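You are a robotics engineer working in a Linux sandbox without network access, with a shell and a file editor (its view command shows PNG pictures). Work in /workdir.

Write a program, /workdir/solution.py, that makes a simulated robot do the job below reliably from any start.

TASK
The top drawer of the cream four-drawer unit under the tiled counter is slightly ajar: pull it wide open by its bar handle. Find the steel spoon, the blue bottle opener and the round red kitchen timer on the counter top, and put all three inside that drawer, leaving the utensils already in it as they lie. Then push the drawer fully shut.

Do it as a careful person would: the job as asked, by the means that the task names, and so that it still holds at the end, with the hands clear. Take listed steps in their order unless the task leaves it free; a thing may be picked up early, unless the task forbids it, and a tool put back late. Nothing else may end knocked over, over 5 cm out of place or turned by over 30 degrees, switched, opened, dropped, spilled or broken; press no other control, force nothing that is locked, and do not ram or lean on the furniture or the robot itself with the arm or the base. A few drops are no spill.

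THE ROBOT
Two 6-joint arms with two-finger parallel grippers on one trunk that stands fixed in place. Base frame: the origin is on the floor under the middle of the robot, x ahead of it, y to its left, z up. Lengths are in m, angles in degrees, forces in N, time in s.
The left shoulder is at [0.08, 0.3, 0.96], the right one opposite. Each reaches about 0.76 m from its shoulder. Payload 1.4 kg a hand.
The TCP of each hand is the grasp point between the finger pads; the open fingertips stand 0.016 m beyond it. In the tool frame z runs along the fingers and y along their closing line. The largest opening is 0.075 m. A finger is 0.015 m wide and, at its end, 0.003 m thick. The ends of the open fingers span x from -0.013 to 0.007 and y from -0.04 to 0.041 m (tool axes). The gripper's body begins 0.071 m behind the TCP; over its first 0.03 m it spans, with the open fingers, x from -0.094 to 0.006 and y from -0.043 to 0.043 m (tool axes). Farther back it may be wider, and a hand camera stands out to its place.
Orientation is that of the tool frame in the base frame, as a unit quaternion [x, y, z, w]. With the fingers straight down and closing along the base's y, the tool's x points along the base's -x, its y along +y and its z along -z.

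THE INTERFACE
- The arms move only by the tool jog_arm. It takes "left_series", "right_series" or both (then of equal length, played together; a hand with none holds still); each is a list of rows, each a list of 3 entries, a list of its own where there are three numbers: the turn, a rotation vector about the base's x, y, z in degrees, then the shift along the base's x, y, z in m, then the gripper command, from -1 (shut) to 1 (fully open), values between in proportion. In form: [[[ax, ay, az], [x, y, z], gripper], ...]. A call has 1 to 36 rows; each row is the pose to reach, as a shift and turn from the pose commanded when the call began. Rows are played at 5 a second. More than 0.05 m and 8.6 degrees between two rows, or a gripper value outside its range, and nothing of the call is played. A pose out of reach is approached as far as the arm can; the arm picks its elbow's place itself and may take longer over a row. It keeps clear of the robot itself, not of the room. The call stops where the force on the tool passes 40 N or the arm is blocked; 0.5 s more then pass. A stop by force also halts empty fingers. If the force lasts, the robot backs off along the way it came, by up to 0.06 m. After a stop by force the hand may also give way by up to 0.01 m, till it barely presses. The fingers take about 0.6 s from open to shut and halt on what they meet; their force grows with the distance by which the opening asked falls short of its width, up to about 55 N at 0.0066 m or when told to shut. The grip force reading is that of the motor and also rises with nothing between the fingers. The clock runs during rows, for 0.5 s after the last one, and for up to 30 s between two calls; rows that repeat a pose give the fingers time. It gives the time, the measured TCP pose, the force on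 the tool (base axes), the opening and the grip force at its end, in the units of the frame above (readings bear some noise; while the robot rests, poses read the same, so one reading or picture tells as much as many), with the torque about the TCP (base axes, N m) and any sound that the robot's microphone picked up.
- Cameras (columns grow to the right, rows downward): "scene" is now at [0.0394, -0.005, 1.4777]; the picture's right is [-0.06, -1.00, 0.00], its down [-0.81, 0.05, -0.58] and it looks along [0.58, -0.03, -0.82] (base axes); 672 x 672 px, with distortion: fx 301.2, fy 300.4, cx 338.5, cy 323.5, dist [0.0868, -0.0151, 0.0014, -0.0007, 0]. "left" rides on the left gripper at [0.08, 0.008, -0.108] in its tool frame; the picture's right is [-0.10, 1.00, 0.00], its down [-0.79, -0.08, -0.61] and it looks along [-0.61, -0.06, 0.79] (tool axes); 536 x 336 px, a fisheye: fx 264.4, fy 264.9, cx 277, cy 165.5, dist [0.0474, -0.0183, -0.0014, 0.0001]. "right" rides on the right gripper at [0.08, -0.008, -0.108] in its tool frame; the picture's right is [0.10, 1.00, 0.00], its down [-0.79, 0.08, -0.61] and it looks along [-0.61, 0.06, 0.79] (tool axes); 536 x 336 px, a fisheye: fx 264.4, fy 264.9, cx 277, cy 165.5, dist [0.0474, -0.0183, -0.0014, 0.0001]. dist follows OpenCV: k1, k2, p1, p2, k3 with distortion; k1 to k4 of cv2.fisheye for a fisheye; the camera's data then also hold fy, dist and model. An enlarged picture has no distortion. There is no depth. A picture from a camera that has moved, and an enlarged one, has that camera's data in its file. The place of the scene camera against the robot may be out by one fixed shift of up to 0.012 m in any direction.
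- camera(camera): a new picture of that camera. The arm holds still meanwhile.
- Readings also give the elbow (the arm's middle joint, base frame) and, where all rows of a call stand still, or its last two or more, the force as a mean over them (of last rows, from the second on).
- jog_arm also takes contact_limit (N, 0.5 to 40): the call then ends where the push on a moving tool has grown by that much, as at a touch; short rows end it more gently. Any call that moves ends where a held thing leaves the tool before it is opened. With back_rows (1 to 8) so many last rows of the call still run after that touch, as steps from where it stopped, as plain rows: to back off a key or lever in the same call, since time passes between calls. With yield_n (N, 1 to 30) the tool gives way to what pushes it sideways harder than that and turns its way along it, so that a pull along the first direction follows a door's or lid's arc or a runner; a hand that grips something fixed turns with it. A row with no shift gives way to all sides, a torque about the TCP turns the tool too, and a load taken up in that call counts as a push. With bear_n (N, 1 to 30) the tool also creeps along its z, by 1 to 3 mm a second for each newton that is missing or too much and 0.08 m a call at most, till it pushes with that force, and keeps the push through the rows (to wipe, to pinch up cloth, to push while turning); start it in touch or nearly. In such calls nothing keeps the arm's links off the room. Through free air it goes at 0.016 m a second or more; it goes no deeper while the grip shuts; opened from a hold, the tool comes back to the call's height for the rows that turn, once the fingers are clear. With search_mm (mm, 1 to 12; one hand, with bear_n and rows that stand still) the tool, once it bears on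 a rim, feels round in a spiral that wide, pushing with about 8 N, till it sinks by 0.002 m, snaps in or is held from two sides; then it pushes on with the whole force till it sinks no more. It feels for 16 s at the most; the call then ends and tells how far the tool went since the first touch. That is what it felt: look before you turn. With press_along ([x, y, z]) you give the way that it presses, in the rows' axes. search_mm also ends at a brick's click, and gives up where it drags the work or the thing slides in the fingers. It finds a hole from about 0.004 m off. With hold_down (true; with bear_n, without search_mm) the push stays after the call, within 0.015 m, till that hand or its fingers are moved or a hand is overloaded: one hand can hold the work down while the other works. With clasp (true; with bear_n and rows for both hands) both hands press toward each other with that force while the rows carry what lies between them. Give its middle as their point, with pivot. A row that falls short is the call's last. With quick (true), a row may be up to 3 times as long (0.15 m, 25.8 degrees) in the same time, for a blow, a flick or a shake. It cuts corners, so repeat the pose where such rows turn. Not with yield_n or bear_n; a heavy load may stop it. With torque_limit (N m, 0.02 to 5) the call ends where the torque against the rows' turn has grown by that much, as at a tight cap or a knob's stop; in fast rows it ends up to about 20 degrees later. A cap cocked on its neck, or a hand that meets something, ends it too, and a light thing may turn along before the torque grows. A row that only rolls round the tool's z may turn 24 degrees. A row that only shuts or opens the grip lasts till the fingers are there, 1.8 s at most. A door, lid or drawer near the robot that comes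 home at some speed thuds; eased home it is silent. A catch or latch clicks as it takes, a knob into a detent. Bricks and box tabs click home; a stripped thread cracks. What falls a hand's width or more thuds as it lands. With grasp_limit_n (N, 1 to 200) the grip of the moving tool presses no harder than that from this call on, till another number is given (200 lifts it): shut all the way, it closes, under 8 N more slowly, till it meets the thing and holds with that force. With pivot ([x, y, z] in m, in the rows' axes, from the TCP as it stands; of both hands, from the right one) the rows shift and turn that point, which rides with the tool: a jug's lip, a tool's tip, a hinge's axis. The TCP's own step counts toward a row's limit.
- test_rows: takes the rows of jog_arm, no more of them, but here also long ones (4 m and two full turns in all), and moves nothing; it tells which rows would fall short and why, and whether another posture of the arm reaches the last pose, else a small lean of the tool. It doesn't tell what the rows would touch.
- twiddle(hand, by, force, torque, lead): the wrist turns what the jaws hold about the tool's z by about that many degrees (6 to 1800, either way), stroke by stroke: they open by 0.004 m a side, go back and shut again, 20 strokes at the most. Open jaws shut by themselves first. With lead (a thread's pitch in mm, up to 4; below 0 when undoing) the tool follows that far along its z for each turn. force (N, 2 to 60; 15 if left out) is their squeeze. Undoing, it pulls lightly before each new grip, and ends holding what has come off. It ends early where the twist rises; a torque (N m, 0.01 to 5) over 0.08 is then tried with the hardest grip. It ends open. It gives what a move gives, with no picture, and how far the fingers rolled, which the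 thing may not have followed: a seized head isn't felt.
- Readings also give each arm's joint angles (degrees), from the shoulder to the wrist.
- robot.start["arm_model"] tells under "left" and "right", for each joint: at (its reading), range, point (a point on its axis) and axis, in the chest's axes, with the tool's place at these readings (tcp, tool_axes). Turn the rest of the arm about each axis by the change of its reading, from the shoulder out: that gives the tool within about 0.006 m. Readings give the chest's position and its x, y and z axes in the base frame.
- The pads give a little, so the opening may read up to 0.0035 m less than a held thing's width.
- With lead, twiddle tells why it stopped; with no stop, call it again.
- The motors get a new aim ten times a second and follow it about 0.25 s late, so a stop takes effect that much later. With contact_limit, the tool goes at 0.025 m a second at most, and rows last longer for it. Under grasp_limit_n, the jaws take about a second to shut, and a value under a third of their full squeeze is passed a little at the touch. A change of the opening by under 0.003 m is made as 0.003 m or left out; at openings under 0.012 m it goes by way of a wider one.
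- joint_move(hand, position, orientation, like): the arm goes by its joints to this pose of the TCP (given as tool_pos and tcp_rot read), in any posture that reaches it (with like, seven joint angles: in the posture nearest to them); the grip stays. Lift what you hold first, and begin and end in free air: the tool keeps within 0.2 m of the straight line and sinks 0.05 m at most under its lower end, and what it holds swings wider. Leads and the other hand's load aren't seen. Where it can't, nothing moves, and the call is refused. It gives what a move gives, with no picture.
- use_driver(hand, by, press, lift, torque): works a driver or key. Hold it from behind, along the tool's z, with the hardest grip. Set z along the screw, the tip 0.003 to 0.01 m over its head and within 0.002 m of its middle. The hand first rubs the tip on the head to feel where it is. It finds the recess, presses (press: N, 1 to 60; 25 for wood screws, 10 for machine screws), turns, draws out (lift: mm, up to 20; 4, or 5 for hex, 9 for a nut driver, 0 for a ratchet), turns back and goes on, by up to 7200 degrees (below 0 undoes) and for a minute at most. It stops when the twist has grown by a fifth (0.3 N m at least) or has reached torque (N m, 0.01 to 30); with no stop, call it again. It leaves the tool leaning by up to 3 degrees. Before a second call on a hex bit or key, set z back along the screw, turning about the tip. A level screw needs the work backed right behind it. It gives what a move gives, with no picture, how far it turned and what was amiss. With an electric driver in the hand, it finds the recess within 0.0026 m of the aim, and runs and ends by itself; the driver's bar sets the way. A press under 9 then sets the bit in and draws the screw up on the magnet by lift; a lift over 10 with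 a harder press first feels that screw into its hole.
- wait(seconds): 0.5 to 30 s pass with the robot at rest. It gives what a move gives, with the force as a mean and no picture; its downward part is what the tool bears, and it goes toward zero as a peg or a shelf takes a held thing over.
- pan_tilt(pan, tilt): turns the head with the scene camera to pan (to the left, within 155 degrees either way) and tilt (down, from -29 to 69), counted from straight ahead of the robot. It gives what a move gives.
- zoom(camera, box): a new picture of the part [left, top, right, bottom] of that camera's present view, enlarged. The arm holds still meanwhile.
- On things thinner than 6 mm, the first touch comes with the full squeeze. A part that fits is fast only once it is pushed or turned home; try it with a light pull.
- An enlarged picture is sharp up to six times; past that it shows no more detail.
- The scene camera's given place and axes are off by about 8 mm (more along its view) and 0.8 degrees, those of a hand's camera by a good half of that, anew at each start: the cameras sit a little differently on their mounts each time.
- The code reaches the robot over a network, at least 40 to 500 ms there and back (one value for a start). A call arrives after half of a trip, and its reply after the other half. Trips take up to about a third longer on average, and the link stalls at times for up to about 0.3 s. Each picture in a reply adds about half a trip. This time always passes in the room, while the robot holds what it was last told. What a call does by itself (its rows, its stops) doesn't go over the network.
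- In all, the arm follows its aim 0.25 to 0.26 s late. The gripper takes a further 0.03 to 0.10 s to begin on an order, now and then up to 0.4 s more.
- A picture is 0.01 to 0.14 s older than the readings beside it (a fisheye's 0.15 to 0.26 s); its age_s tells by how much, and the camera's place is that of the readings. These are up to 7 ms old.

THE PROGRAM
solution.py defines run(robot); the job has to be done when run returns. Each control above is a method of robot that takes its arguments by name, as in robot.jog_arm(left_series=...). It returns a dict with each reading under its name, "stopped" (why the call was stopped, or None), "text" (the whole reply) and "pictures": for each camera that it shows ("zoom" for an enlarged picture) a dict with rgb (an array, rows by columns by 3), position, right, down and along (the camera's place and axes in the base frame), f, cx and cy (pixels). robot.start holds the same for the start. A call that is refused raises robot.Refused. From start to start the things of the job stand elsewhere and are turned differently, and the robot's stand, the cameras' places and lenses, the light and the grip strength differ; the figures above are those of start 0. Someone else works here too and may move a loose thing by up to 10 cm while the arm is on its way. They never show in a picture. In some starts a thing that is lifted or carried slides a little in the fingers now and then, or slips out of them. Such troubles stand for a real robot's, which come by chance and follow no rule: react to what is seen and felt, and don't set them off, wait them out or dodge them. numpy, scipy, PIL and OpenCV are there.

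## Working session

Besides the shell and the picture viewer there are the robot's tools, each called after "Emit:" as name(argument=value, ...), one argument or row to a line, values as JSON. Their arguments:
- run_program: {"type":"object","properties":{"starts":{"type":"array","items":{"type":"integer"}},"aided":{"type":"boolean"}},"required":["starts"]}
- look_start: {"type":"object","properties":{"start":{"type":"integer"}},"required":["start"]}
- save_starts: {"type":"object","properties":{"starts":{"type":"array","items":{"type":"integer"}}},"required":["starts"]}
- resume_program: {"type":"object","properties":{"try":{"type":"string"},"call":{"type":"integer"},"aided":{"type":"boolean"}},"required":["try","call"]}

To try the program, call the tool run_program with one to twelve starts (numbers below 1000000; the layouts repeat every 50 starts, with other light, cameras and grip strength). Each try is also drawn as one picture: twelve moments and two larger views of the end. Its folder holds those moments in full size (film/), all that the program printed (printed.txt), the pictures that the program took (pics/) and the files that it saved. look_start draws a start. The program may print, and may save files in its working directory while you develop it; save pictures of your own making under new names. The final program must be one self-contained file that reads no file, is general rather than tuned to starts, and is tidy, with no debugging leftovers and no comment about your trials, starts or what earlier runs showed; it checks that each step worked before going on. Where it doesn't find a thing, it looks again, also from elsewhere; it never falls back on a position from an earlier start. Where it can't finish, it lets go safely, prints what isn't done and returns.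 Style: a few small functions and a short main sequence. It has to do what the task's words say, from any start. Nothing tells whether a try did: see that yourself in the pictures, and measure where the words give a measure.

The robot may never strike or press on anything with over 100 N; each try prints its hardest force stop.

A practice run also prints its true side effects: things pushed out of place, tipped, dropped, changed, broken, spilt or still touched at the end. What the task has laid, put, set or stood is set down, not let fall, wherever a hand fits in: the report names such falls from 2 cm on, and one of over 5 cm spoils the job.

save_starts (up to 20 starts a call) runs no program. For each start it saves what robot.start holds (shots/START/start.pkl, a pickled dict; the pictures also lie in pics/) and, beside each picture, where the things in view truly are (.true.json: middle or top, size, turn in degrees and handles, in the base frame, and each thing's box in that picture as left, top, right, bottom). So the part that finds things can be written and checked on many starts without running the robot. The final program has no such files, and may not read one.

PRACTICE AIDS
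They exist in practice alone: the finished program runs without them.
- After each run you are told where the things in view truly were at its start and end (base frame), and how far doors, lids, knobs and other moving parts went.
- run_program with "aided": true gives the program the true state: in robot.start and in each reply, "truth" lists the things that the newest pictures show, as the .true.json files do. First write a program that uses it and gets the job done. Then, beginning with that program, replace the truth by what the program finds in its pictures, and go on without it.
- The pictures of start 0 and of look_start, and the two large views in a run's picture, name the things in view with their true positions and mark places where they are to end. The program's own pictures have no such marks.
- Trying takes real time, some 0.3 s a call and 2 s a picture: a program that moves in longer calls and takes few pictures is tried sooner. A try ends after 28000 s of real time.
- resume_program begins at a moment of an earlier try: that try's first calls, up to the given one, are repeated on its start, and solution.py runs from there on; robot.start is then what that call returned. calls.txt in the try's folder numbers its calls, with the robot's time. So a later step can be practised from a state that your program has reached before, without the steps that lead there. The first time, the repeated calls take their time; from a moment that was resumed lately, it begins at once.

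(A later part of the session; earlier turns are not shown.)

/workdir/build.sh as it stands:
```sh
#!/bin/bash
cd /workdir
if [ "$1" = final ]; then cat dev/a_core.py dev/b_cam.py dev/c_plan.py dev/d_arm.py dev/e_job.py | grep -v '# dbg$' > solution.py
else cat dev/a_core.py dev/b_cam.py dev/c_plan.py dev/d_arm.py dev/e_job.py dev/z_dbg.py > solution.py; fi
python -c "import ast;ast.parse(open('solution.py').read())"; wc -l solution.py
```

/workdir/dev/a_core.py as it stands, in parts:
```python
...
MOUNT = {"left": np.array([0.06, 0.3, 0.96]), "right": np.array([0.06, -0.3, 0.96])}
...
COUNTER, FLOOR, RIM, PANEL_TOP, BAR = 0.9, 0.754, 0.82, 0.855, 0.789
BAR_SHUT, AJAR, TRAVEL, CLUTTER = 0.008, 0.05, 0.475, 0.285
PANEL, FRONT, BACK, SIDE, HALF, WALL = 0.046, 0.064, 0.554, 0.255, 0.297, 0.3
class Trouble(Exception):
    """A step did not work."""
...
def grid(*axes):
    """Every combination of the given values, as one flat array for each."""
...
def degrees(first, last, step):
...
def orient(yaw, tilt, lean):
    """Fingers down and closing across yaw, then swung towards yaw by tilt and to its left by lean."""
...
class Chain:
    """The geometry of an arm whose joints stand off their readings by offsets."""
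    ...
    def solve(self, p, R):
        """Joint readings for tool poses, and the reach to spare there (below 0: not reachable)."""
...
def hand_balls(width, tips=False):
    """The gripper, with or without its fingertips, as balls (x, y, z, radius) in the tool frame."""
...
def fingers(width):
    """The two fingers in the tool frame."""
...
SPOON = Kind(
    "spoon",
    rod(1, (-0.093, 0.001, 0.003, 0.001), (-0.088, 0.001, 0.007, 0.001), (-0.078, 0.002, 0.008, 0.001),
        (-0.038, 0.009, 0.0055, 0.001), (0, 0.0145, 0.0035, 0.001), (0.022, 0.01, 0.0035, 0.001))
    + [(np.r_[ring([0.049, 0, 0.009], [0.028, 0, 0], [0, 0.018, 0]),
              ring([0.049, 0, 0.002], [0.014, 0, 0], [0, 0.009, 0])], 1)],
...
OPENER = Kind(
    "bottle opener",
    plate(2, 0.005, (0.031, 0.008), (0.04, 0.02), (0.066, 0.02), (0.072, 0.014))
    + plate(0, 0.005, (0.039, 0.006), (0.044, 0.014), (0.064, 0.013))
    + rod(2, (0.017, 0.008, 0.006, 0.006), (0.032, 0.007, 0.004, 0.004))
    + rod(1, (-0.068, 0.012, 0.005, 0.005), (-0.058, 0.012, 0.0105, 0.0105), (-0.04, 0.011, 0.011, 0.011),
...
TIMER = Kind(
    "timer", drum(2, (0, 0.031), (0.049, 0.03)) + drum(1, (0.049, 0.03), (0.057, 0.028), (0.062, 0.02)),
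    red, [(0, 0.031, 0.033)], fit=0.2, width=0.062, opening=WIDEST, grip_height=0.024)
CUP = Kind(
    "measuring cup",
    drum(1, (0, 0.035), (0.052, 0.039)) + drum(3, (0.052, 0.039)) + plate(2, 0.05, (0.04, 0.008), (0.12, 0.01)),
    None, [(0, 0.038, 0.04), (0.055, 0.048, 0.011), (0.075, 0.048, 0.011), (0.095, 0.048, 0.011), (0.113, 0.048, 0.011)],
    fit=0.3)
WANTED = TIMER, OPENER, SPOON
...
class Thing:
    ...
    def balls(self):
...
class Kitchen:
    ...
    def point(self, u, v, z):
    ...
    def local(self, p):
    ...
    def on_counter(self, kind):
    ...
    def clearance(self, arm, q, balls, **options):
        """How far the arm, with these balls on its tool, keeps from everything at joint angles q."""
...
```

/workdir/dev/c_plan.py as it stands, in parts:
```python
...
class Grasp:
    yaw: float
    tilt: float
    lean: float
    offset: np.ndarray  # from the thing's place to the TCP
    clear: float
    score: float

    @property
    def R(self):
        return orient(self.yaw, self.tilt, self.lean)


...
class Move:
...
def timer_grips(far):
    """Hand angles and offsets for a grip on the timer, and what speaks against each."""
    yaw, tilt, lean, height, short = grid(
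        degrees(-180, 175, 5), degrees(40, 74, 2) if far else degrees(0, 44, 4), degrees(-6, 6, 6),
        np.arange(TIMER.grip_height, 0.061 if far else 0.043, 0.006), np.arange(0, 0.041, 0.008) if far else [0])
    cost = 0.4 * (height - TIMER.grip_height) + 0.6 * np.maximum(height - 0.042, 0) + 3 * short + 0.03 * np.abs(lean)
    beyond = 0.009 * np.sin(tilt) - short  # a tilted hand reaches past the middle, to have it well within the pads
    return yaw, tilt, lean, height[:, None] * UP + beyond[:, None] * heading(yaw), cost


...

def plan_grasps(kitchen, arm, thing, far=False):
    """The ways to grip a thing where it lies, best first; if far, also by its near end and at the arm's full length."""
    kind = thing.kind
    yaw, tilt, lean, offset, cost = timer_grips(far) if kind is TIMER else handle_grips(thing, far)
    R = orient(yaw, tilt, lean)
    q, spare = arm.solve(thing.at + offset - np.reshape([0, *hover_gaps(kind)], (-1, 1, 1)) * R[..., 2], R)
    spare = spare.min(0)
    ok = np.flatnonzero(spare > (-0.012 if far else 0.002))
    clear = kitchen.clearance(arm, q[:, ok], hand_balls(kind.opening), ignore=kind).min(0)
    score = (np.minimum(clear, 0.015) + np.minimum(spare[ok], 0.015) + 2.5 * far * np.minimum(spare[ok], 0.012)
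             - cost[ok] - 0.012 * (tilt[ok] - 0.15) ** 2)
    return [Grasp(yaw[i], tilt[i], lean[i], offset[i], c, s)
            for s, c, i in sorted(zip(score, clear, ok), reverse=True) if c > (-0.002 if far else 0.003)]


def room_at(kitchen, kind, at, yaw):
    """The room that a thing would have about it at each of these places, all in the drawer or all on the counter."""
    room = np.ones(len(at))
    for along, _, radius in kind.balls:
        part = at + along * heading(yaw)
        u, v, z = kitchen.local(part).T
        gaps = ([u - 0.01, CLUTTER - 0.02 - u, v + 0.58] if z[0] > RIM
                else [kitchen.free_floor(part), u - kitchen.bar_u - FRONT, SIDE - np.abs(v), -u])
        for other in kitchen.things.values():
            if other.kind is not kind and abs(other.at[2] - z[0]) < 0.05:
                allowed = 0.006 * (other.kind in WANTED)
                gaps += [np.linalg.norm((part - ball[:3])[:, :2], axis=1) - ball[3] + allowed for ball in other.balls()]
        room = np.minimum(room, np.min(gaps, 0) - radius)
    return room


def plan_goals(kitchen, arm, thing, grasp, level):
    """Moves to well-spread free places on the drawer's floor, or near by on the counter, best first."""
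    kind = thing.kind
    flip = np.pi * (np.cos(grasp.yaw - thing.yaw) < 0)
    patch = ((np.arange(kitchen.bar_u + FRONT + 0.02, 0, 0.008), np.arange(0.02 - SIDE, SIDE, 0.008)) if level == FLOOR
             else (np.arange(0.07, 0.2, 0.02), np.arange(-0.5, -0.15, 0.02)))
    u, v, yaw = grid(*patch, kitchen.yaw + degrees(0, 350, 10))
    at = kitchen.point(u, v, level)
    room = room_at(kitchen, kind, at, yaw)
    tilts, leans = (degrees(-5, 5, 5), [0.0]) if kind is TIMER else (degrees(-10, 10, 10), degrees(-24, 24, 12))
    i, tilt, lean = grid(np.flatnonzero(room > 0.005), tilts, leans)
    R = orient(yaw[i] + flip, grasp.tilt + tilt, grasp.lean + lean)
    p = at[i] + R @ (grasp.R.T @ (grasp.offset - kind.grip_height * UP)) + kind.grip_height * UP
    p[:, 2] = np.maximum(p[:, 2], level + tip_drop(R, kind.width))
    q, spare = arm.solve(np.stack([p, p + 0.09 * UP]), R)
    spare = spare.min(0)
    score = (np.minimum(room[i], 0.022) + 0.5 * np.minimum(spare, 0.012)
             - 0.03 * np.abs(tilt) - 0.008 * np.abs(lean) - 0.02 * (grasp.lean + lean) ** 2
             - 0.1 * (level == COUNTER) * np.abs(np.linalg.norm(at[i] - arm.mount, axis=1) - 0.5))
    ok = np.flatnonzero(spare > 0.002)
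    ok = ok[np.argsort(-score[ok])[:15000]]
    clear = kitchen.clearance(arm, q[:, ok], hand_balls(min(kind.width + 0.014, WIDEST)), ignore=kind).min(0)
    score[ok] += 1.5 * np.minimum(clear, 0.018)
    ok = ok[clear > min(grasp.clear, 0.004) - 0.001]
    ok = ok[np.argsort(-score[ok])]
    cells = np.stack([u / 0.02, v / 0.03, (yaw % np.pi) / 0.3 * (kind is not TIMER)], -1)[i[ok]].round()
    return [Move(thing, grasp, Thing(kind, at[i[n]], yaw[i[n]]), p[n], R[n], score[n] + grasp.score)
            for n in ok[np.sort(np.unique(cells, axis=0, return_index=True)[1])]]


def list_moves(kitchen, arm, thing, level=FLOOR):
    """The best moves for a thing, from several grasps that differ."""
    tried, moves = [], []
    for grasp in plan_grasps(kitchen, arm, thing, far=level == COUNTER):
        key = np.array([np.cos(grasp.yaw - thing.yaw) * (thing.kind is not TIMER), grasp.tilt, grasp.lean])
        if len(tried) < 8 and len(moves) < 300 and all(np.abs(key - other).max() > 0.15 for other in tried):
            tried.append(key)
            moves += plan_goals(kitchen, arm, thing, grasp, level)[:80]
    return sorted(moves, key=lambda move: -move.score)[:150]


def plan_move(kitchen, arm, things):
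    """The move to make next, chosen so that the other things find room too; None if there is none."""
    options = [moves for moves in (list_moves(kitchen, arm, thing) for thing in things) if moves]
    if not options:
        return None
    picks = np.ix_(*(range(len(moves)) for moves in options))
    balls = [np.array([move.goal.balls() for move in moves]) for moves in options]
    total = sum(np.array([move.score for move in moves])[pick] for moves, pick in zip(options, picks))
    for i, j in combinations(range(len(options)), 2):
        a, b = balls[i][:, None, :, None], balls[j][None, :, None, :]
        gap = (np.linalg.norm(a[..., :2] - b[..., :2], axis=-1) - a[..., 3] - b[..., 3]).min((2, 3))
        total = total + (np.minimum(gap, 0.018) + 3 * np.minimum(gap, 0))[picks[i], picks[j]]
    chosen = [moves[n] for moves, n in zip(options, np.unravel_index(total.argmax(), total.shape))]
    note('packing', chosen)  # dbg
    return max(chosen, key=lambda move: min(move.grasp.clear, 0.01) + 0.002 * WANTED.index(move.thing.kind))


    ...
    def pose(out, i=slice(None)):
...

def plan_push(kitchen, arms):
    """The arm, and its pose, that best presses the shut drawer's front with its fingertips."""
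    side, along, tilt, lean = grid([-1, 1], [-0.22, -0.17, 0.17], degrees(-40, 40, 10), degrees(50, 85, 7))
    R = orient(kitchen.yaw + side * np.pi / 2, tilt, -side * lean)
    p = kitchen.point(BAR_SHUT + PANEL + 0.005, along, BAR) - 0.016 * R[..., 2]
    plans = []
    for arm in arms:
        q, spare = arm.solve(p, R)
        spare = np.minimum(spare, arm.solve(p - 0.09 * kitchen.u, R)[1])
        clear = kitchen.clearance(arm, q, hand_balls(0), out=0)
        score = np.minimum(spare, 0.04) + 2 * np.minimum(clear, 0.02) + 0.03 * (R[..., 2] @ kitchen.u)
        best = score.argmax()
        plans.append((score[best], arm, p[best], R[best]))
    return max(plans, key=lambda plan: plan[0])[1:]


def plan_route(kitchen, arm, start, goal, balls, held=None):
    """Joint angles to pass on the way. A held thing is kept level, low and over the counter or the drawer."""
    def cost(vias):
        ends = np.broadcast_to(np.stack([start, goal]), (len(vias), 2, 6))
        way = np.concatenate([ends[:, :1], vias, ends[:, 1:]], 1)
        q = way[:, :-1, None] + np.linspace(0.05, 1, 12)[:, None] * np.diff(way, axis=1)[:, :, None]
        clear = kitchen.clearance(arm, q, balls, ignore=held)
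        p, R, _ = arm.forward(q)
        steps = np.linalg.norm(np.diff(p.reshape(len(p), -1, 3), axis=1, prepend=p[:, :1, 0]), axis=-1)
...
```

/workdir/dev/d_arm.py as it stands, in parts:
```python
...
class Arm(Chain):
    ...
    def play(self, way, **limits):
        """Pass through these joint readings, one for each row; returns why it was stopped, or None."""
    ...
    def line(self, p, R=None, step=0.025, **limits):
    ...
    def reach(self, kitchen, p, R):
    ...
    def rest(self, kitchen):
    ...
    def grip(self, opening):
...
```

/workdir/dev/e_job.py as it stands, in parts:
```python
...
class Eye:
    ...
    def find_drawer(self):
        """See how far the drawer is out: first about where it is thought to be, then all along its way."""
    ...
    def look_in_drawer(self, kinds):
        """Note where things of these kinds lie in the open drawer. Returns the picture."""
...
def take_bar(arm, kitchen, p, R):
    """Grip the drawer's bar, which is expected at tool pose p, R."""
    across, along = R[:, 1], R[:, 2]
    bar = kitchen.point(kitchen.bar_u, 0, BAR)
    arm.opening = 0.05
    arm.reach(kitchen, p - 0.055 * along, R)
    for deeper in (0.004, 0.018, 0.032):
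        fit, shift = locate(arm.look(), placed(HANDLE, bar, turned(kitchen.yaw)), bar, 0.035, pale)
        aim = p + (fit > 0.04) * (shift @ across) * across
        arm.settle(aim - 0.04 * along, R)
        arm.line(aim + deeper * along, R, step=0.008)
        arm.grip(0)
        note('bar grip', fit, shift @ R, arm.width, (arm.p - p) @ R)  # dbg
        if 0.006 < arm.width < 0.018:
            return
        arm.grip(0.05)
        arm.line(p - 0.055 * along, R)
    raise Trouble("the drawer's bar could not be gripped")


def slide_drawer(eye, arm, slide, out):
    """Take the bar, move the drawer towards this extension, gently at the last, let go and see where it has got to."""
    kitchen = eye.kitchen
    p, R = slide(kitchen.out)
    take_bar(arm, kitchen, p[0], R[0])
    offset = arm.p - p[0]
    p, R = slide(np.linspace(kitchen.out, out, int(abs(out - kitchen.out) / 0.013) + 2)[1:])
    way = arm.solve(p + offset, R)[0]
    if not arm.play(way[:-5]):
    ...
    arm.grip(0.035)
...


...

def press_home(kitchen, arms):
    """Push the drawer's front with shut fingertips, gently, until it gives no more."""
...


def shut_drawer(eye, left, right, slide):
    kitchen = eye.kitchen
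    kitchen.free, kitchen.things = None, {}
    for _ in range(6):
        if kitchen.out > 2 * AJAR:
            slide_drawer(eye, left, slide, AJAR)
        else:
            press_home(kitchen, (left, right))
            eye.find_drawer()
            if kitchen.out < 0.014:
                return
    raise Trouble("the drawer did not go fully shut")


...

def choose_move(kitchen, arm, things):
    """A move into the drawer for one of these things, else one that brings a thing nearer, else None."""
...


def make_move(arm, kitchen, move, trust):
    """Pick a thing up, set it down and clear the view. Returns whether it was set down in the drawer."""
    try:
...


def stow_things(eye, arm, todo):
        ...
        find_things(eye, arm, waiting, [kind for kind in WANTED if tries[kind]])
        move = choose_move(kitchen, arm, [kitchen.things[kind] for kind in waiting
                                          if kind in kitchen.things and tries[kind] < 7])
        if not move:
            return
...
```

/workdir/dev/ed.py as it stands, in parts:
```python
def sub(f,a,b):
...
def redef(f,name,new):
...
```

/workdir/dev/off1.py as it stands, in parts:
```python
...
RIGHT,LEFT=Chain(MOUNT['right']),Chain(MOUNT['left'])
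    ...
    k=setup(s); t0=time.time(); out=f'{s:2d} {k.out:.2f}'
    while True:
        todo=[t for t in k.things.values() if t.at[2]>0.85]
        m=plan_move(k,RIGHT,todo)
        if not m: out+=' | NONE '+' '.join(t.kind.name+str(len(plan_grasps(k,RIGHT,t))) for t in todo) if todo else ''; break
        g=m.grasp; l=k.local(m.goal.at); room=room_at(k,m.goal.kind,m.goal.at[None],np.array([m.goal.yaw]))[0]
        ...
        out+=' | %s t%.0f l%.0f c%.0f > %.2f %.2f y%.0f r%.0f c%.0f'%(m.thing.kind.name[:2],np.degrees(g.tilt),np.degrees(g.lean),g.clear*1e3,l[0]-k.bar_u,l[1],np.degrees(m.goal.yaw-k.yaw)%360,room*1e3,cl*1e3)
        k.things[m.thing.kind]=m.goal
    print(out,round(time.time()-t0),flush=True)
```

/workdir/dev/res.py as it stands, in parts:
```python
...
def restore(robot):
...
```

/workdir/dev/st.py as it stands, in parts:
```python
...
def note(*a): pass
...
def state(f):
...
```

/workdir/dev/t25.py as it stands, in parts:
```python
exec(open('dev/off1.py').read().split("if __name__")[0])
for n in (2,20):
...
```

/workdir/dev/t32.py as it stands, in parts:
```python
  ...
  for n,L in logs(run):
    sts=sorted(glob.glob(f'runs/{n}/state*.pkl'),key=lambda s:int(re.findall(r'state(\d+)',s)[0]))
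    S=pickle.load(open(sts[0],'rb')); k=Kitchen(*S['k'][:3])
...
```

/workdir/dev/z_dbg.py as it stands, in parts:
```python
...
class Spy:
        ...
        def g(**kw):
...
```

```bash
cd /workdir; cat > dev/t34.py <<'EOF'
exec(open('dev/st.py').read())
rng=np.random.default_rng(1)
for f in sys.argv[1:]:
  k,arm=state(f); base={CUP:k.things[CUP]}
  for kind in WANTED:
    rows=[]
    for u in (-0.02,-0.04,-0.06,-0.09,-0.12,-0.16):
        res=''
        for _ in range(8):
            k.things=dict(base)
            for _ in range(100):
                t=Thing(kind,k.point(u,rng.uniform(-0.23,-0.02),FLOOR),rng.uniform(0,6.28))
                b=k.local(t.balls()[:,:3])
                if (np.abs(b[:,1])+t.balls()[:,3]).max()<SIDE and np.linalg.norm(t.balls()[:,:2]-base[CUP].at[:2],axis=1).min()>0.05+0.02*(kind is TIMER): break
            k.things[kind]=t
            res+='R' if plan_grasps(k,arm,t) else 'f' if plan_grasps(k,arm,t,True) else '.'
        rows.append(res)
    print(f[5:17],kind.name[:5],' '.join(rows),flush=True)
EOF
time python dev/t34.py runs/040_start133/state46.pkl runs/040_start130/state4*.pkl
```

```text
040_start133 timer ffffffff ffffffff RRRRRRRR RRRRRRRR RRRRRRRR RRRRRRRR
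040_start133 bottl RfRfRRfR RffRRfff RfRRRRfR RRRfRfRR RRRRRRRf RfRRRRRf
040_start133 spoon R.fRRRRf RffRRRfR RRRRRRRR fRfRRffR fRfRRRRf RRfRRRRR
040_start130 timer ffffffff ffffffff ffffffff RRfffRRR RRRfffRf RffRffff
040_start130 bottl RfRfffff ffffffff RffffffR ffRfffff fffffffR ff.ffff.
040_start130 spoon ffffffff ffffffff fRffRfff ffffffRf ff.fffff ffff..ff
real	2m46.351s
user	2m16.182s
sys	0m28.807s
```

```bash
cd /workdir; cp -r dev dev_bak_040 2>/dev/null; cat > /tmp/p.py <<'EOF'
exec(open('dev/ed.py').read())
redef(C,'plan_push','''
def plan_push(kitchen, arms, out):
    """The arm that best pushes the drawer's front to this extension with its fingertips, and its first and last pose."""
    side, along, height, tilt, lean = grid([-1, 1], [-0.22, -0.17, 0.17], [BAR, PANEL_TOP - 0.02],
                                           degrees(-40, 40, 10), degrees(1, 85, 7))
    R = orient(kitchen.yaw + side * np.pi / 2, tilt, -side * lean)
    last = kitchen.point(BAR_SHUT + PANEL + 0.005 - out, along, height) - 0.016 * R[..., 2]
    first = last - (kitchen.out - out + 0.035) * kitchen.u
    plans = []
    for arm in arms:
        q, spare = arm.solve(np.stack([first, last]), R)
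        score = (np.minimum(spare.min(0), 0.04) - (spare.min(0) < -0.02) + 0.03 * (R[..., 2] @ kitchen.u)
                 + 2 * np.minimum(kitchen.clearance(arm, q[0], hand_balls(0)), 0.04)
                 + 2 * np.minimum(kitchen.clearance(arm, q[1], hand_balls(0), out=out), 0.02))
        best = score.argmax()
        plans.append((score[best], arm, first[best], last[best], R[best]))
    return max(plans, key=lambda plan: plan[0])[1:]
''')
redef(E,'press_home','''
def push_front(kitchen, arms, out):
    """Push the drawer's front with shut fingertips, gently, past this extension or until it gives no more."""
    arm, first, last, R = plan_push(kitchen, arms, out)
    arm.opening = 0
    arm.reach(kitchen, first, R)
    for limit in (18, 24, 24, 24, 24):
        before = arm.p
        stopped = arm.line(last + 0.04 * kitchen.u, R, step=0.005, contact_limit=limit)
        note('push', arm.hand, bool(stopped), (arm.p - last) @ kitchen.u, arm.force @ kitchen.u)  # dbg
        if not stopped or (arm.p - before) @ kitchen.u < 0.002:
            break
    arm.line(arm.p - 0.07 * kitchen.u, R)
    kitchen.out = max(out - 0.03, 0.02)
    arm.rest(kitchen)
''')
redef(E,'shut_drawer','''
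def shut_drawer(eye, left, right, slide):
    """Slide the drawer in by its bar and push it home. Where the bar can't be gripped, push it in some way first."""
    kitchen = eye.kitchen
    kitchen.free, kitchen.things = None, {}
    for _ in range(8):
        if kitchen.out < 2 * AJAR or not slide_drawer(eye, left, slide, AJAR):
            push_front(kitchen, (left, right), max(kitchen.out - 2 * AJAR, 0))
            eye.find_drawer()
            if kitchen.out < 0.014:
                return
    raise Trouble("the drawer did not go fully shut")
''')
sub(E,'''"""Grip the drawer's bar, which is expected at tool pose p, R."""''','''"""Grip the drawer's bar, which is expected at tool pose p, R. Returns whether it is in the fingers."""''')
sub(E,'''            return
        arm.grip(0.05)
        arm.line(p - 0.055 * along, R)
    raise Trouble("the drawer's bar could not be gripped")
''','''            return True
        arm.grip(0.05)
        arm.line(p - 0.055 * along, R)
    return False
''')
redef(E,'slide_drawer','''
def move_bar(arm, kitchen, slide, out):
    """Move the gripped bar towards this extension, gently at the last, and let go of it."""
    p, R = slide(np.linspace(kitchen.out, out, int(abs(out - kitchen.out) / 0.013) + 2))
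    p += arm.p - p[0]
    way = arm.solve(p, R)[0][1:]
    if not arm.play(way[:-5]):
        arm.play(way[-5:], contact_limit=15)
    kitchen.out = out - (arm.p - p[-1]) @ kitchen.u
    note('slid', out, kitchen.out, arm.width, arm.force)  # dbg
    arm.grip(0.035)
    arm.line(arm.p - 0.045 * arm.R[:, 2])


def slide_drawer(eye, arm, slide, out):
    """Move the drawer by its bar and see where it has got to. Returns whether the bar could be gripped."""
    kitchen = eye.kitchen
    p, R = slide(kitchen.out)
    gripped = take_bar(arm, kitchen, p[0], R[0])
    if gripped:
        move_bar(arm, kitchen, slide, out)
    arm.rest(kitchen)
    eye.find_drawer()
    return gripped
''')
sub(C,'''def list_moves(kitchen, arm, thing, level=FLOOR):''','''def list_moves(kitchen, arm, thing, level=FLOOR, far=False):''')
sub(C,'''plan_grasps(kitchen, arm, thing, far=level == COUNTER)''','''plan_grasps(kitchen, arm, thing, far)''')
sub(C,'''else (np.arange(0.07, 0.2, 0.02),''','''else (np.arange(0.055, 0.2, 0.02),''')
sub(C,'''else degrees(0, 44, 4)''','''else degrees(0, 48, 4)''')
redef(E,'choose_move','''
def choose_move(kitchen, arm, things, tries):
    """A move with a good grip into the drawer; else one with a poor grip, at first to a better place on the counter."""
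    move = plan_move(kitchen, arm, things)
    for thing in sorted(things, key=lambda thing: np.linalg.norm(thing.at - arm.mount)):
        for level in (COUNTER, FLOOR) if kitchen.on_counter(thing.kind) and tries[thing.kind] < 3 else (FLOOR, COUNTER):
            move = move or next(iter(list_moves(kitchen, arm, thing, level, far=True)), None)
    note('state', arm, kitchen, move)  # dbg
    return move
''')
sub(E,'''                                          if kind in kitchen.things and tries[kind] < 7])''','''                                          if kind in kitchen.things and tries[kind] < 7], tries)''')
EOF
python /tmp/p.py; ./build.sh; cat > dev/t35.py <<'EOF'
exec(open('dev/st.py').read())
import glob,re
new=plan_push
src=open('dev_bak_040/c_plan.py').read(); i=src.index('def plan_push'); j=src.index('def plan_route'); exec(src[i:j]); old=plan_push
Lf,Rt=Chain(MOUNT['left']),Chain(MOUNT['right']); Lf.hand='l'; Rt.hand='r'
def d(k,a,p,R,out): return f"{a.hand} v{k.local(p)[1]:.2f} z{p[2]:.2f} c{np.degrees(np.arccos(R[:,2]@k.u)):.0f} cl{k.clearance(a,a.solve(p,R)[0],hand_balls(0),out=out)*1e3:.0f} sp{a.solve(p,R)[1]*1e3:.0f}"
done=set()
for r in sorted(glob.glob('runs/03[789]*')+glob.glob('runs/040*')):
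    f=glob.glob(r+'/state*.pkl')[0]; k,_=state(f); k.things={}; k.free=None
    key=tuple((k.origin[:2]/0.05).round())
    if key in done: continue
    done.add(key); wide=k.out; k.out=0.05
    a,p,R=old(k,(Lf,Rt)); s=d(k,a,p,R,0); a,f0,p,R=new(k,(Lf,Rt),0); s2=d(k,a,p,R,0)
    k.out=wide; a,f0,p,R=new(k,(Lf,Rt),wide-0.1)
    print(r[-3:],s,'| same' if s==s2 else '| '+s2,f'| {wide:.2f}',d(k,a,f0,R,wide),'>',d(k,a,p,R,wide-0.1)[-10:])
for n in sorted(glob.glob('runs/040_start132/state*.pkl'),key=lambda s:int(re.findall(r'state(\d+)',s)[0]))[-2:-1]:
    k,arm=state(n); t=k.things[TIMER]
    for u in (k.local(t.at)[0],0.068):
        t.at=k.point(u,k.local(t.at)[1],COUNTER)
        print(n,k.local(t.at),len(list_moves(k,arm,t)),[(np.degrees(m.grasp.tilt),m.grasp.offset,k.local(m.goal.at)) for m in list_moves(k,arm,t,FLOOR,True)[:1]])
EOF
python dev/t35.py
```

```text
1372 solution.py
100 l v-0.17 z0.79 c12 cl15 sp40 | same | 0.47 l v0.16 z0.84 c32 cl47 sp43 >  cl12 sp45
102 l v-0.17 z0.79 c16 cl14 sp49 | same | 0.40 l v-0.22 z0.85 c68 cl31 sp74 > 8 cl1 sp69
103 r v-0.18 z0.79 c30 cl13 sp47 | same | 0.47 l v0.16 z0.79 c23 cl49 sp39 >  cl14 sp59
105 l v-0.17 z0.79 c12 cl15 sp40 | l v-0.22 z0.79 c12 cl15 sp42 | 0.46 l v0.16 z0.79 c27 cl47 sp38 >  cl12 sp62
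107 l v-0.22 z0.79 c12 cl15 sp47 | same | 0.44 l v0.16 z0.79 c27 cl47 sp43 >  cl12 sp43
108 l v-0.22 z0.79 c12 cl15 sp47 | same | 0.44 l v0.16 z0.79 c27 cl47 sp42 >  cl12 sp44
113 r v-0.23 z0.79 c23 cl14 sp49 | same | 0.46 l v0.16 z0.84 c23 cl49 sp45 >  cl14 sp52
115 l v-0.22 z0.79 c12 cl15 sp39 | same | 0.46 l v0.16 z0.79 c32 cl47 sp45 >  cl12 sp52
116 r v-0.18 z0.79 c23 cl14 sp31 | same | 0.44 l v0.17 z0.79 c21 cl47 sp44 >  cl13 sp52
118 l v-0.17 z0.79 c12 cl15 sp48 | same | 0.46 l v0.16 z0.80 c32 cl46 sp44 >  cl11 sp70
120 l v-0.17 z0.79 c12 cl15 sp49 | l v-0.22 z0.79 c12 cl15 sp40 | 0.34 l v0.17 z0.80 c28 cl46 sp52 >  cl11 sp65
135 l v-0.22 z0.79 c12 cl15 sp48 | same | 0.43 l v0.16 z0.80 c32 cl46 sp53 >  cl11 sp55
136 r v-0.17 z0.79 c16 cl14 sp33 | same | 0.43 l v0.17 z0.80 c28 cl46 sp53 >  cl11 sp68
152 r v-0.22 z0.79 c12 cl15 sp55 | l v-0.17 z0.79 c12 cl15 sp55 | 0.37 l v-0.22 z0.85 c68 cl28 sp74 > 8 cl1 sp71
runs/040_start132/state345.pkl [ 0.0835 -0.485   0.9   ] 0 [(np.float64(58.00000000000001), array([0.00737236, 0.00197542, 0.024     ]), array([-0.23381933, -0.059     ,  0.754     ]))]
runs/040_start132/state345.pkl [ 0.068 -0.485  0.9  ] 0 [(np.float64(54.0), array([0.00703305, 0.0018845 , 0.024     ]), array([-0.23381933, -0.067     ,  0.754     ]))]
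```

Emit:
run_program(
  starts=[132,133,152],
)

```text
start 132: the program ran to its end; ended at 473 s after 291 calls; force stops 0; side effects: none; picture: runs/041_start132/film.png
truly, at the start (base frame, m): top drawer middle [0.827, 0.19, 0.772], slid to 0.05 (shut 0.0, open 0.475); bottle opener middle [0.697, -0.117, 0.912], turned 28.0 degrees; steel spoon middle [0.746, -0.339, 0.908], turned -179.0 degrees; kitchen timer middle [0.678, 0.002, 0.917], turned 38.0 degrees; dish cloth middle [0.765, 0.306, 0.906], its own corners [[0.646, 0.343, 0.903], [0.648, 0.339, 0.91], [0.865, 0.371, 0.909], [0.864, 0.376, 0.903]], 53% lying open; hand towel middle [0.102, 0.434, 1.116], its own corners [[-0.042, 0.416, 0.989], [0.241, 0.421, 0.992], [0.237, 0.449, 0.995], [-0.038, 0.446, 0.999]], 7% lying open; dial middle [0.678, 0.002, 0.948], turned to 0.0 degrees (shut 0.0, open 355.0)
truly, at the end (base frame, m): top drawer middle [0.877, 0.19, 0.772], slid to 0.0 (shut 0.0, open 0.475); top drawer inside top [0.943, 0.19, 0.754], turned -90.0 degrees; kitchen timer middle [0.811, 0.136, 0.771], turned 51.0 degrees; hand towel middle [0.102, 0.434, 1.116], its own corners [[-0.042, 0.416, 0.989], [0.241, 0.421, 0.992], [0.237, 0.449, 0.995], [-0.038, 0.446, 0.999]], 7% lying open
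truly, parts that move: top drawer slides from 0 (shut) to 475 (open) mm: 50 at the start, 0 to 402.8 on the way, 0 at the end; dial turns from 0 (shut) to 355 (open) degrees: 0 at the start, 0 to 1.2 on the way, 1 at the end; second drawer slides from 0 (shut) to 475 (open) mm: 0 at the start, 0 to 0 on the way, 0 at the end; kitchen scale tare button slides from 0 (shut) to 2 (open) mm: -0 at the start, -0 to -0 on the way, -0 at the end; third drawer slides from 0 (shut) to 475 (open) mm: 0 at the start, 0 to 0 on the way, 0 at the end

start 133: the program ran to its end; ended at 286 s after 168 calls; force stops 0; side effects: none; picture: runs/041_start133/film.png
truly, at the start (base frame, m): top drawer middle [0.79, -0.167, 0.772], slid to 0.05 (shut 0.0, open 0.475); bottle opener middle [0.484, -0.284, 0.912], turned -83.0 degrees; steel spoon middle [0.535, -0.454, 0.908], turned -150.0 degrees; kitchen timer middle [0.67, -0.31, 0.917], turned 122.0 degrees; hand towel middle [0.45, 0.518, 1.116], its own corners [[0.335, 0.607, 0.989], [0.539, 0.411, 0.992], [0.556, 0.433, 0.995], [0.359, 0.625, 0.999]], 7% lying open; dial middle [0.67, -0.31, 0.948], turned to 0.0 degrees (shut 0.0, open 355.0); left cupboard door middle [0.31, -0.438, 0.506], turned to 0.0 degrees (shut 0.0, open 108.0); piece of avocado middle [0.662, -0.499, 0.917], turned 165.0 degrees; piece of avocado middle [0.691, -0.461, 0.915], turned -115.0 degrees
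truly, at the end (base frame, m): top drawer middle [0.825, -0.203, 0.772], slid to 0.0 (shut 0.0, open 0.475); hand towel middle [0.45, 0.518, 1.116], its own corners [[0.335, 0.607, 0.989], [0.539, 0.411, 0.992], [0.556, 0.433, 0.995], [0.359, 0.625, 0.999]], 7% lying open; blender lid middle [0.428, -0.711, 0.922], turned -135.0 degrees
truly, parts that move: top drawer slides from 0 (shut) to 475 (open) mm: 50 at the start, -0 to 435.2 on the way, 0 at the end; dial turns from 0 (shut) to 355 (open) degrees: 0 at the start, 0 to 0 on the way, 0 at the end; left cupboard door turns from 0 (shut) to 108 (open) degrees: 0 at the start, 0 to 0 on the way, 0 at the end; second drawer slides from 0 (shut) to 475 (open) mm: 0 at the start, 0 to 0 on the way, 0 at the end; kitchen scale tare button slides from 0 (shut) to 2 (open) mm: -0 at the start, -0 to -0 on the way, -0 at the end; third drawer slides from 0 (shut) to 475 (open) mm: 0 at the start, 0 to 0 on the way, 0 at the end

start 152: the program ran to its end; ended at 644 s after 375 calls; force stops 0; side effects: none; picture: runs/041_start152/film.png
truly, at the start (base frame, m): top drawer middle [0.827, 0.19, 0.772], slid to 0.05 (shut 0.0, open 0.475); bottle opener middle [0.741, -0.109, 0.912], turned -19.0 degrees; top drawer inside top [0.893, 0.19, 0.754], turned -90.0 degrees; steel spoon middle [0.712, -0.27, 0.908], turned -176.0 degrees; kitchen timer middle [0.684, 0.006, 0.917], turned -35.0 degrees; dish cloth middle [0.765, 0.306, 0.906], its own corners [[0.646, 0.343, 0.903], [0.648, 0.339, 0.91], [0.865, 0.371, 0.909], [0.864, 0.376, 0.903]], 53% lying open; hand towel middle [0.102, 0.434, 1.116], its own corners [[-0.042, 0.416, 0.989], [0.241, 0.421, 0.992], [0.237, 0.449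, 0.995], [-0.038, 0.446, 0.999]], 7% lying open; dial middle [0.684, 0.006, 0.948], turned to 0.0 degrees (shut 0.0, open 355.0)
truly, at the end (base frame, m): top drawer middle [0.877, 0.19, 0.772], slid to 0.0 (shut 0.0, open 0.475); kitchen timer middle [0.686, -0.287, 0.917], turned 63.0 degrees; hand towel middle [0.102, 0.434, 1.116], its own corners [[-0.042, 0.416, 0.989], [0.241, 0.421, 0.992], [0.237, 0.449, 0.995], [-0.038, 0.446, 0.999]], 7% lying open
truly, parts that move: top drawer slides from 0 (shut) to 475 (open) mm: 50 at the start, 0 to 369.8 on the way, 0 at the end; dial turns from 0 (shut) to 355 (open) degrees: 0 at the start, 0 to 0.2 on the way, 0.1 at the end; second drawer slides from 0 (shut) to 475 (open) mm: 0 at the start, 0 to 0 on the way, 0 at the end; kitchen scale tare button slides from 0 (shut) to 2 (open) mm: -0 at the start, -0 to -0 on the way, -0 at the end; third drawer slides from 0 (shut) to 475 (open) mm: 0 at the start, 0 to 0 on the way, 0 at the end
Not done: set the timer down in the drawer.
```

```bash
cd /workdir; python dev/s.py 041_start132;  python dev/s.py 041_start152; sed -n '/^1[5-9][0-9] /,$p' runs/041_start152/notes.txt | grep -E 'seen timer|packing|fetch|put|lift' | cut -c1-110
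```

```text
041_start132 B0.21 w10 L3 d4=-1.8,[1,1,1] sp.48[1,3,0] sp.45[-3,0,1] G w02 z2 P[2,7,10] C[108,-27] [12,-24] 22
     bo.30[9,2,-6] bo.40[-7,4,4] G w18 z4 P[8,8,9] C[180,-163] [4,-9] -6
     fetch timer [70,0] [7,5,24] 0.023 ([730,-282,900] y11) ti.22[-3,3,-13] ti.18[0,2,1] G w60 z-4 ti.03[-14,3,2] P[5,0,3] fetch timer [62,0] [8,0,24] 0.011 ([730,-282,900] y1) ti.41[-1,0,-10] ti.31[-1,0,-3] G w59 z2 ti.11[9,0,-6] P[4,1,10] fetch timer [60,0] [8,0,24] 0.020 ([730,-282,900] y1) ti.42[0,3,-9] ti.43[1,0,-2] G w59 z1 ti.12[6,1,-8] P[5,0,10] ti.43[0,2,-9] ti.34[0,1,-3] G w59 z0 ti.12[5,0,-9] P[4,6,9] C[180,-59] [6,5] -51
     B0.11 w00 B0.11 w00 B0.11 w00 Ul16 B0.15 w11 Ur-25 Ur-25 [-3,-7,789]
041_start152 B0.11 w12 L5 d4=-1.1,[1,0,3,3,5] sp.42[10,1,-6] sp.36[-2,4,3] G w08 z1 P[3,2,13] C[108,-35] [-1,11] -1
     bo.38[1,6,2] bo.24[2,-4,-2] G w19 z-2 P[6,7,1] C[164,-163] [-2,13] -4
     fetch timer [64,0] [7,5,24] 0.024 ([688,-282,900] y1) ti.25[-5,-5,8] ti.21[-1,0,3] G w60 z-9 ti.01[-24,0,25] P[4,0,-10] fetch timer [58,0] [7,4,24] 0.025 ([688,-282,900] y351) ti.41[-2,-3,4] ti.29[-2,0,3] G w60 z0 ti.12[18,-1,16] P[4,-1,6] fetch timer [58,0] [7,4,24] 0.025 ([688,-282,900] y351) ti.39[-2,-3,4] ti.29[-7,1,6] G w59 z1 ti.13[1,1,1] P[3,0,4] fetch timer [58,0] [6,4,24] 0.025 ([688,-282,900] y351) ti.40[-2,-4,4] ti.29[-9,1,10] G w59 z-7 ti.04[-6,1,-5] P[6,0,-3] fetch timer [56,0] [6,5,24] 0.025 ([688,-282,900] y1) ti.46[-1,-5,4] ti.33[-3,0,3] G w60 z-5 ti.08[-8,1,0] P[8,-1,-5] fetch timer [58,0] [7,4,24] 0.025 ([688,-282,900] y351) ti.40[-2,-4,4] ti.31[-3,0,3] G w60 z-2 ti.11[-9,1,5] P[5,0,2] fetch timer [58,0] [6,4,24] 0.025 ([688,-282,900] y351) ti.41[-4,-3,9] ti.28[-7,-2,5] G w59 z-0 ti.12[-1,0,-1] P[5,0,2] !r#353lN4 B0.10 w12 Ul5 Ul5 [11,-3,789]
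150 seen timer 0.569 ([681,-279,900] y0)
151 fetch timer [58,0] [7,4,24] 0.025 ([688,-282,900] y351)
161 fetch2 0.646
165 lift timer [-14,-8,24] [-0.0, 1.2, 0.0]
177 put timer 0.060 [4,-1,6] ([688,-282,900] y1)
183 seen timer 0.555 ([682,-280,900] y0)
184 fetch timer [58,0] [7,4,24] 0.025 ([688,-282,900] y351)
192 fetch2 0.652
198 lift timer [-12,-4,28] [0.4, 0.6, 0.5]
210 put timer 0.059 [3,0,4] ([688,-282,900] y351)
216 seen timer 0.567 ([678,-279,900] y0)
217 fetch timer [58,0] [6,4,24] 0.025 ([688,-282,900] y351)
224 fetch2 0.651
230 lift timer [-13,-7,21] [-0.0, 0.6, -0.2]
242 put timer 0.059 [6,0,-3] ([688,-282,900] y351)
248 seen timer 0.586 ([674,-278,900] y0)
249 fetch timer [56,0] [6,5,24] 0.025 ([688,-282,900] y1)
258 fetch2 0.639
263 lift timer [-12,-11,19] [0.1, 1.1, -0.5]
278 put timer 0.060 [8,-1,-5] ([688,-282,900] y1)
284 seen timer 0.559 ([684,-280,900] y0)
285 fetch timer [58,0] [7,4,24] 0.025 ([688,-282,900] y351)
292 fetch2 0.650
298 lift timer [-16,-8,18] [-0.1, 1.9, -0.2]
310 put timer 0.060 [5,0,2] ([688,-282,900] y351)
316 seen timer 0.573 ([678,-279,900] y0)
317 fetch timer [58,0] [6,4,24] 0.025 ([688,-282,900] y351)
325 fetch2 0.651
331 lift timer [-11,-9,30] [-0.1, -0.0, 0.1]
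346 put timer 0.059 [5,0,2] ([688,-282,900] y351)
352 seen timer 0.591 ([674,-278,900] y0)
```

```bash
cd /workdir; cat > dev/t36.py <<'EOF'
exec(open('dev/st.py').read())
import glob,re
for r,i in (('041_start152',-2),('041_start132',-2),('040_start152',-2),('033_start82',-2)):
    n=sorted(glob.glob(f'runs/{r}/state*.pkl'),key=lambda s:int(re.findall(r'state(\d+)',s)[0]))[i]
    k,arm=state(n); t=k.things[TIMER]; print(n,arm.mount.round(3),np.degrees(arm.offsets).round(1),k.origin.round(3),round(k.out,3),k.local(t.at).round(3))
    for u in (0.045,0.055,0.065):
        t.at=k.point(u,k.local(arm.mount)[1],COUNTER)
        f=lambda ms:[(round(np.degrees(m.grasp.tilt)),(m.grasp.offset*1e3).round().tolist(),(k.local(m.goal.at)[:2]-[k.bar_u,0]).round(3).tolist()) for m in ms[:1]]
        print('  ',u,f(list_moves(k,arm,t)),f(list_moves(k,arm,t,FLOOR,True)),[round(np.degrees(g.tilt)) for g in plan_grasps(k,arm,t)[:1]],min(round(np.degrees(g.tilt)) for g in plan_grasps(k,arm,t,True) if g.offset[0]>0))
EOF
python dev/t36.py
```

```text
runs/041_start152/state317.pkl [ 0.051 -0.3    0.963] [ 0.8  0.3 -0.  -1.1  0.5  0. ] [0.604 0.197 0.   ] 0.373 [ 0.065 -0.477  0.9  ]
   0.045 [] [] [44] 40
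   0.055 [] [] [44] 40
   0.065 [] [] [48] 40
runs/041_start132/state171.pkl [ 0.072 -0.299  0.963] [-0.1  0.3  0.  -1.8 -0.2 -0. ] [0.65  0.197 0.   ] 0.418 [ 0.094 -0.485  0.9  ]
   0.045 [(48, [6.0, 2.0, 24.0], [0.18, -0.059])] [(48, [6.0, 2.0, 24.0], [0.18, -0.059])] [48] 40
   0.055 [(48, [7.0, 0.0, 24.0], [0.18, -0.059])] [(50, [7.0, 1.0, 24.0], [0.18, -0.059])] [48] 42
   0.065 [(48, [7.0, 1.0, 24.0], [0.18, -0.059])] [(52, [7.0, 1.0, 24.0], [0.18, -0.059])] [48] 46
runs/040_start152/state243.pkl [ 0.052 -0.301  0.962] [ 0.9  0.3 -0.  -0.5  0.4 -0.1] [0.604 0.198 0.   ] 0.375 [ 0.063 -0.476  0.9  ]
   0.045 [(44, [6.0, 2.0, 24.0], [0.18, -0.051])] [(42, [6.0, 1.0, 24.0], [0.18, -0.051])] [44] 40
   0.055 [(44, [6.0, 1.0, 24.0], [0.18, -0.051])] [(44, [6.0, 1.0, 24.0], [0.18, -0.051])] [44] 40
   0.065 [(48, [6.0, 2.0, 24.0], [0.18, -0.051])] [(46, [6.0, 0.0, 24.0], [0.18, -0.051])] [48] 40
runs/033_start82/state173.pkl [ 0.048 -0.294  0.962] [ 0.4  0.3 -0.  -0.5  0.4  0. ] [0.612 0.195 0.   ] 0.374 [ 0.127 -0.52   0.9  ]
   0.045 [(44, [6.0, 2.0, 24.0], [0.156, -0.051])] [(44, [6.0, 2.0, 24.0], [0.156, -0.051])] [44] 40
   0.055 [(48, [6.0, 3.0, 24.0], [0.156, -0.051])] [(46, [6.0, 2.0, 24.0], [0.156, -0.051])] [48] 40
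   0.065 [(48, [7.0, 1.0, 24.0], [0.156, -0.051])] [(48, [7.0, 1.0, 24.0], [0.156, -0.051])] [48] 40
```

```bash
cd /workdir; cat > /tmp/p.py <<'EOF'
exec(open('dev/ed.py').read())
sub(C,'''    clear: float
    score: float

    @property
    def R''','''    clear: float
    score: float
    far: bool  # a last resort, with small margins

    @property
    def R''')
sub(C,"offset[i], c, s)","offset[i], c, s, far)")
sub(C,"gaps = ([u - 0.01, CLUTTER","gaps = ([u, CLUTTER")
sub(C,'''    i, tilt, lean = grid(np.flatnonzero(room > 0.005), tilts, leans)
''','''    slack = 0.004 * grasp.far
    i, tilt, lean = grid(np.flatnonzero(room > 0.005 - slack), tilts * (1 + grasp.far), leans)
''')
sub(C,"ok = ok[clear > min(grasp.clear, 0.004) - 0.001]","ok = ok[clear > min(grasp.clear - 0.001, 0.003 - slack)]")
sub(C,'''def plan_move(kitchen, arm, things):
    """The move to make next, chosen so that the other things find room too; None if there is none."""
    options = [moves for moves in (list_moves(kitchen, arm, thing) for thing in things) if moves]
    if not options:
''','''def list_options(kitchen, arm, thing, tries):
    """Moves into the drawer with a good grip; else with a poor one, at first to a better place on the counter."""
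    first, second = (COUNTER, FLOOR) if kitchen.on_counter(thing.kind) and tries < 2 else (FLOOR, COUNTER)
    return (list_moves(kitchen, arm, thing, FLOOR, False) or list_moves(kitchen, arm, thing, first, True)
            or list_moves(kitchen, arm, thing, second, True))


def urgency(move):
    """Things that lie free go first, and before all those that are to be fetched nearer."""
    fetch = move.goal.at[2] > RIM and move.grasp.clear > 0.015
    return min(move.grasp.clear, 0.01) + 0.002 * WANTED.index(move.thing.kind) + 0.01 * (2 * fetch - move.grasp.far)


def plan_move(kitchen, arm, things, tries):
    """The move to make next, chosen so that the other things find room too; None if there is none."""
    options = [moves for moves in (list_options(kitchen, arm, thing, tries[thing.kind]) for thing in things) if moves]
    if not options:
''')
sub(C,"return max(chosen, key=lambda move: min(move.grasp.clear, 0.01) + 0.002 * WANTED.index(move.thing.kind))","return max(chosen, key=urgency)")
sub(C,"def list_moves(kitchen, arm, thing, level=FLOOR, far=False):","def list_moves(kitchen, arm, thing, level, far):")
sub(C,"def plan_grasps(kitchen, arm, thing, far=False):","def plan_grasps(kitchen, arm, thing, far):")
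s=open(E).read(); i=s.index('def choose_move'); j=s.index('def make_move'); open(E,'w').write(s[:i]+s[j:])
sub(E,'''        move = choose_move(kitchen, arm, [kitchen.things[kind] for kind in waiting
                                          if kind in kitchen.things and tries[kind] < 7], tries)
''','''        things = [kitchen.things[kind] for kind in waiting if kind in kitchen.things and tries[kind] < 7]
        move = plan_move(kitchen, arm, things, tries)
        note('state', arm, kitchen, move)  # dbg
''')
f='dev/off1.py'
sub(f,"    while True:\n","    tries=dict.fromkeys(WANTED,0)\n    while max(tries.values())<5:\n")
sub(f,"plan_move(k,RIGHT,todo)","plan_move(k,RIGHT,todo,tries)")
sub(f,"plan_grasps(k,RIGHT,t)","plan_grasps(k,RIGHT,t,False)")
sub(f,"        k.things[m.thing.kind]=m.goal","        k.things[m.thing.kind]=m.goal; tries[m.thing.kind]+=1; out+=' FAR'*g.far+' CNT'*int(m.goal.at[2]>RIM)")
EOF
python /tmp/p.py; ./build.sh; (timeout 570 python dev/off1.py $(seq 0 2 37) > /tmp/o1.txt & timeout 570 python dev/off1.py $(seq 1 2 37) > /tmp/o2.txt; wait); cat /tmp/o1.txt /tmp/o2.txt | wc -l; cat /tmp/o1.txt /tmp/o2.txt | grep -E 'FAR|NONE'
```

```text
1378 solution.py
38
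 2 0.38 | ti t66 l0 c24 > 0.43 -0.38 y0 r22 c20 FAR CNT | sp t45 l0 c11 > 0.10 -0.16 y280 r12 c10 | ti t48 l0 c27 > 0.15 -0.07 y100 r27 c17 | bo t55 l25 c12 > 0.12 0.07 y80 r16 c9 19
10 0.44 | sp t40 l10 c18 > 0.10 -0.17 y260 r7 c8 | bo t45 l0 c18 > 0.16 -0.17 y270 r11 c10 | ti t72 l0 c1 > 0.55 -0.44 y180 r82 c34 FAR CNT | ti t36 l0 c28 > 0.32 -0.21 y90 r8 c9 14
32 0.38 | ti t64 l0 c24 > 0.43 -0.46 y330 r22 c22 FAR CNT | sp t55 l20 c13 > 0.11 -0.04 y280 r20 c19 | bo t50 l-10 c16 > 0.16 -0.17 y90 r15 c17 | ti t48 l0 c27 > 0.16 -0.05 y90 r11 c10 27
15 0.44 | sp t40 l-15 c18 > 0.17 -0.16 y260 r15 c5 | bo t30 l20 c18 > 0.11 -0.16 y90 r22 c16 | ti t64 l0 c2 > 0.51 -0.36 y0 r42 c39 FAR CNT | ti t24 l0 c29 > 0.34 -0.21 y90 r7 c13 22
37 0.38 | sp t55 l0 c15 > 0.11 -0.04 y280 r20 c15 | ti t48 l0 c27 > 0.14 -0.19 y270 r29 c9 | bo t55 l-55 c1 > 0.45 -0.48 y50 r27 c20 FAR CNT | bo t35 l-25 c17 > 0.18 -0.09 y80 r11 c18 14
```

```bash
cd /workdir; cat dev/res.py; cat dev/exp13.py; cat dev/exp14.py
```

```text
# usage: res.py RUN N expfile  -> appends a restore() and the experiment to solution.py
import sys,base64,zlib,subprocess
subprocess.run(['./build.sh'])
b=base64.b64encode(zlib.compress(open(f'runs/{sys.argv[1]}/state{sys.argv[2]}.pkl','rb').read())).decode()
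open('solution.py','a').write(f'''
def restore(robot):
    import base64,zlib
    s=pickle.loads(zlib.decompress(base64.b64decode("{b}")))
    eye, left, right = Eye(robot), Arm(robot, "left"), Arm(robot, "right")
    k=eye.kitchen=Kitchen(*s['k'][:3]); k.free=s['k'][3]
    for name,at,yaw in s['things']: k.enter(Thing([x for x in (*WANTED,CUP) if x.name==name][0],at,yaw))
    right.mount,right.offsets=s['mount'],s['offsets']; right.lens_fit,right.lens_error=s['lens']
    next(eye.gazes())
    return eye,k,left,right
'''+open(sys.argv[3]).read())
def _run(robot):
    eye,kitchen,left,right=restore(robot)
    del kitchen.things[TIMER]
    eye.look_in_drawer([TIMER])
    trust=dict.fromkeys(WANTED,1.0)
    print(len(plan_grasps(kitchen,right,kitchen.things[TIMER])))
    stow_next(right,kitchen,[kitchen.things[TIMER]],trust)
    eye.look_in_drawer([TIMER])
def _run(robot):
    eye,kitchen,left,right=restore(robot)
    old=dict(kitchen.things)
    for kind in WANTED: kitchen.things.pop(kind,None)
    look_by_hand(right,kitchen,WANTED)
    for kind in WANTED:
        t=kitchen.things.get(kind); print(kind.name,t and ((t.at-old[kind].at)*1e3).round(),t and round(np.degrees(t.yaw-old[kind].yaw))%360)
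```

```bash
cd /workdir; cat > dev/exp15.py <<'EOF'
def _run(robot):
    eye,kitchen,left,right=restore(robot)
    tries=dict.fromkeys(WANTED,1)
    for _ in range(3):
        move=plan_move(kitchen,right,[kitchen.things[OPENER]],tries)
        print(move.grasp.far,move.grasp.clear,kitchen.local(move.goal.at))
        ok=make_move(right,kitchen,move,0.75)
        eye.look_in_drawer([CUP,OPENER,SPOON,TIMER]); print(ok,kitchen.local(kitchen.things[OPENER].at))
        if ok: break
EOF
python dev/res.py 040_start133 171 dev/exp15.py
```

```text
1378 solution.py
```

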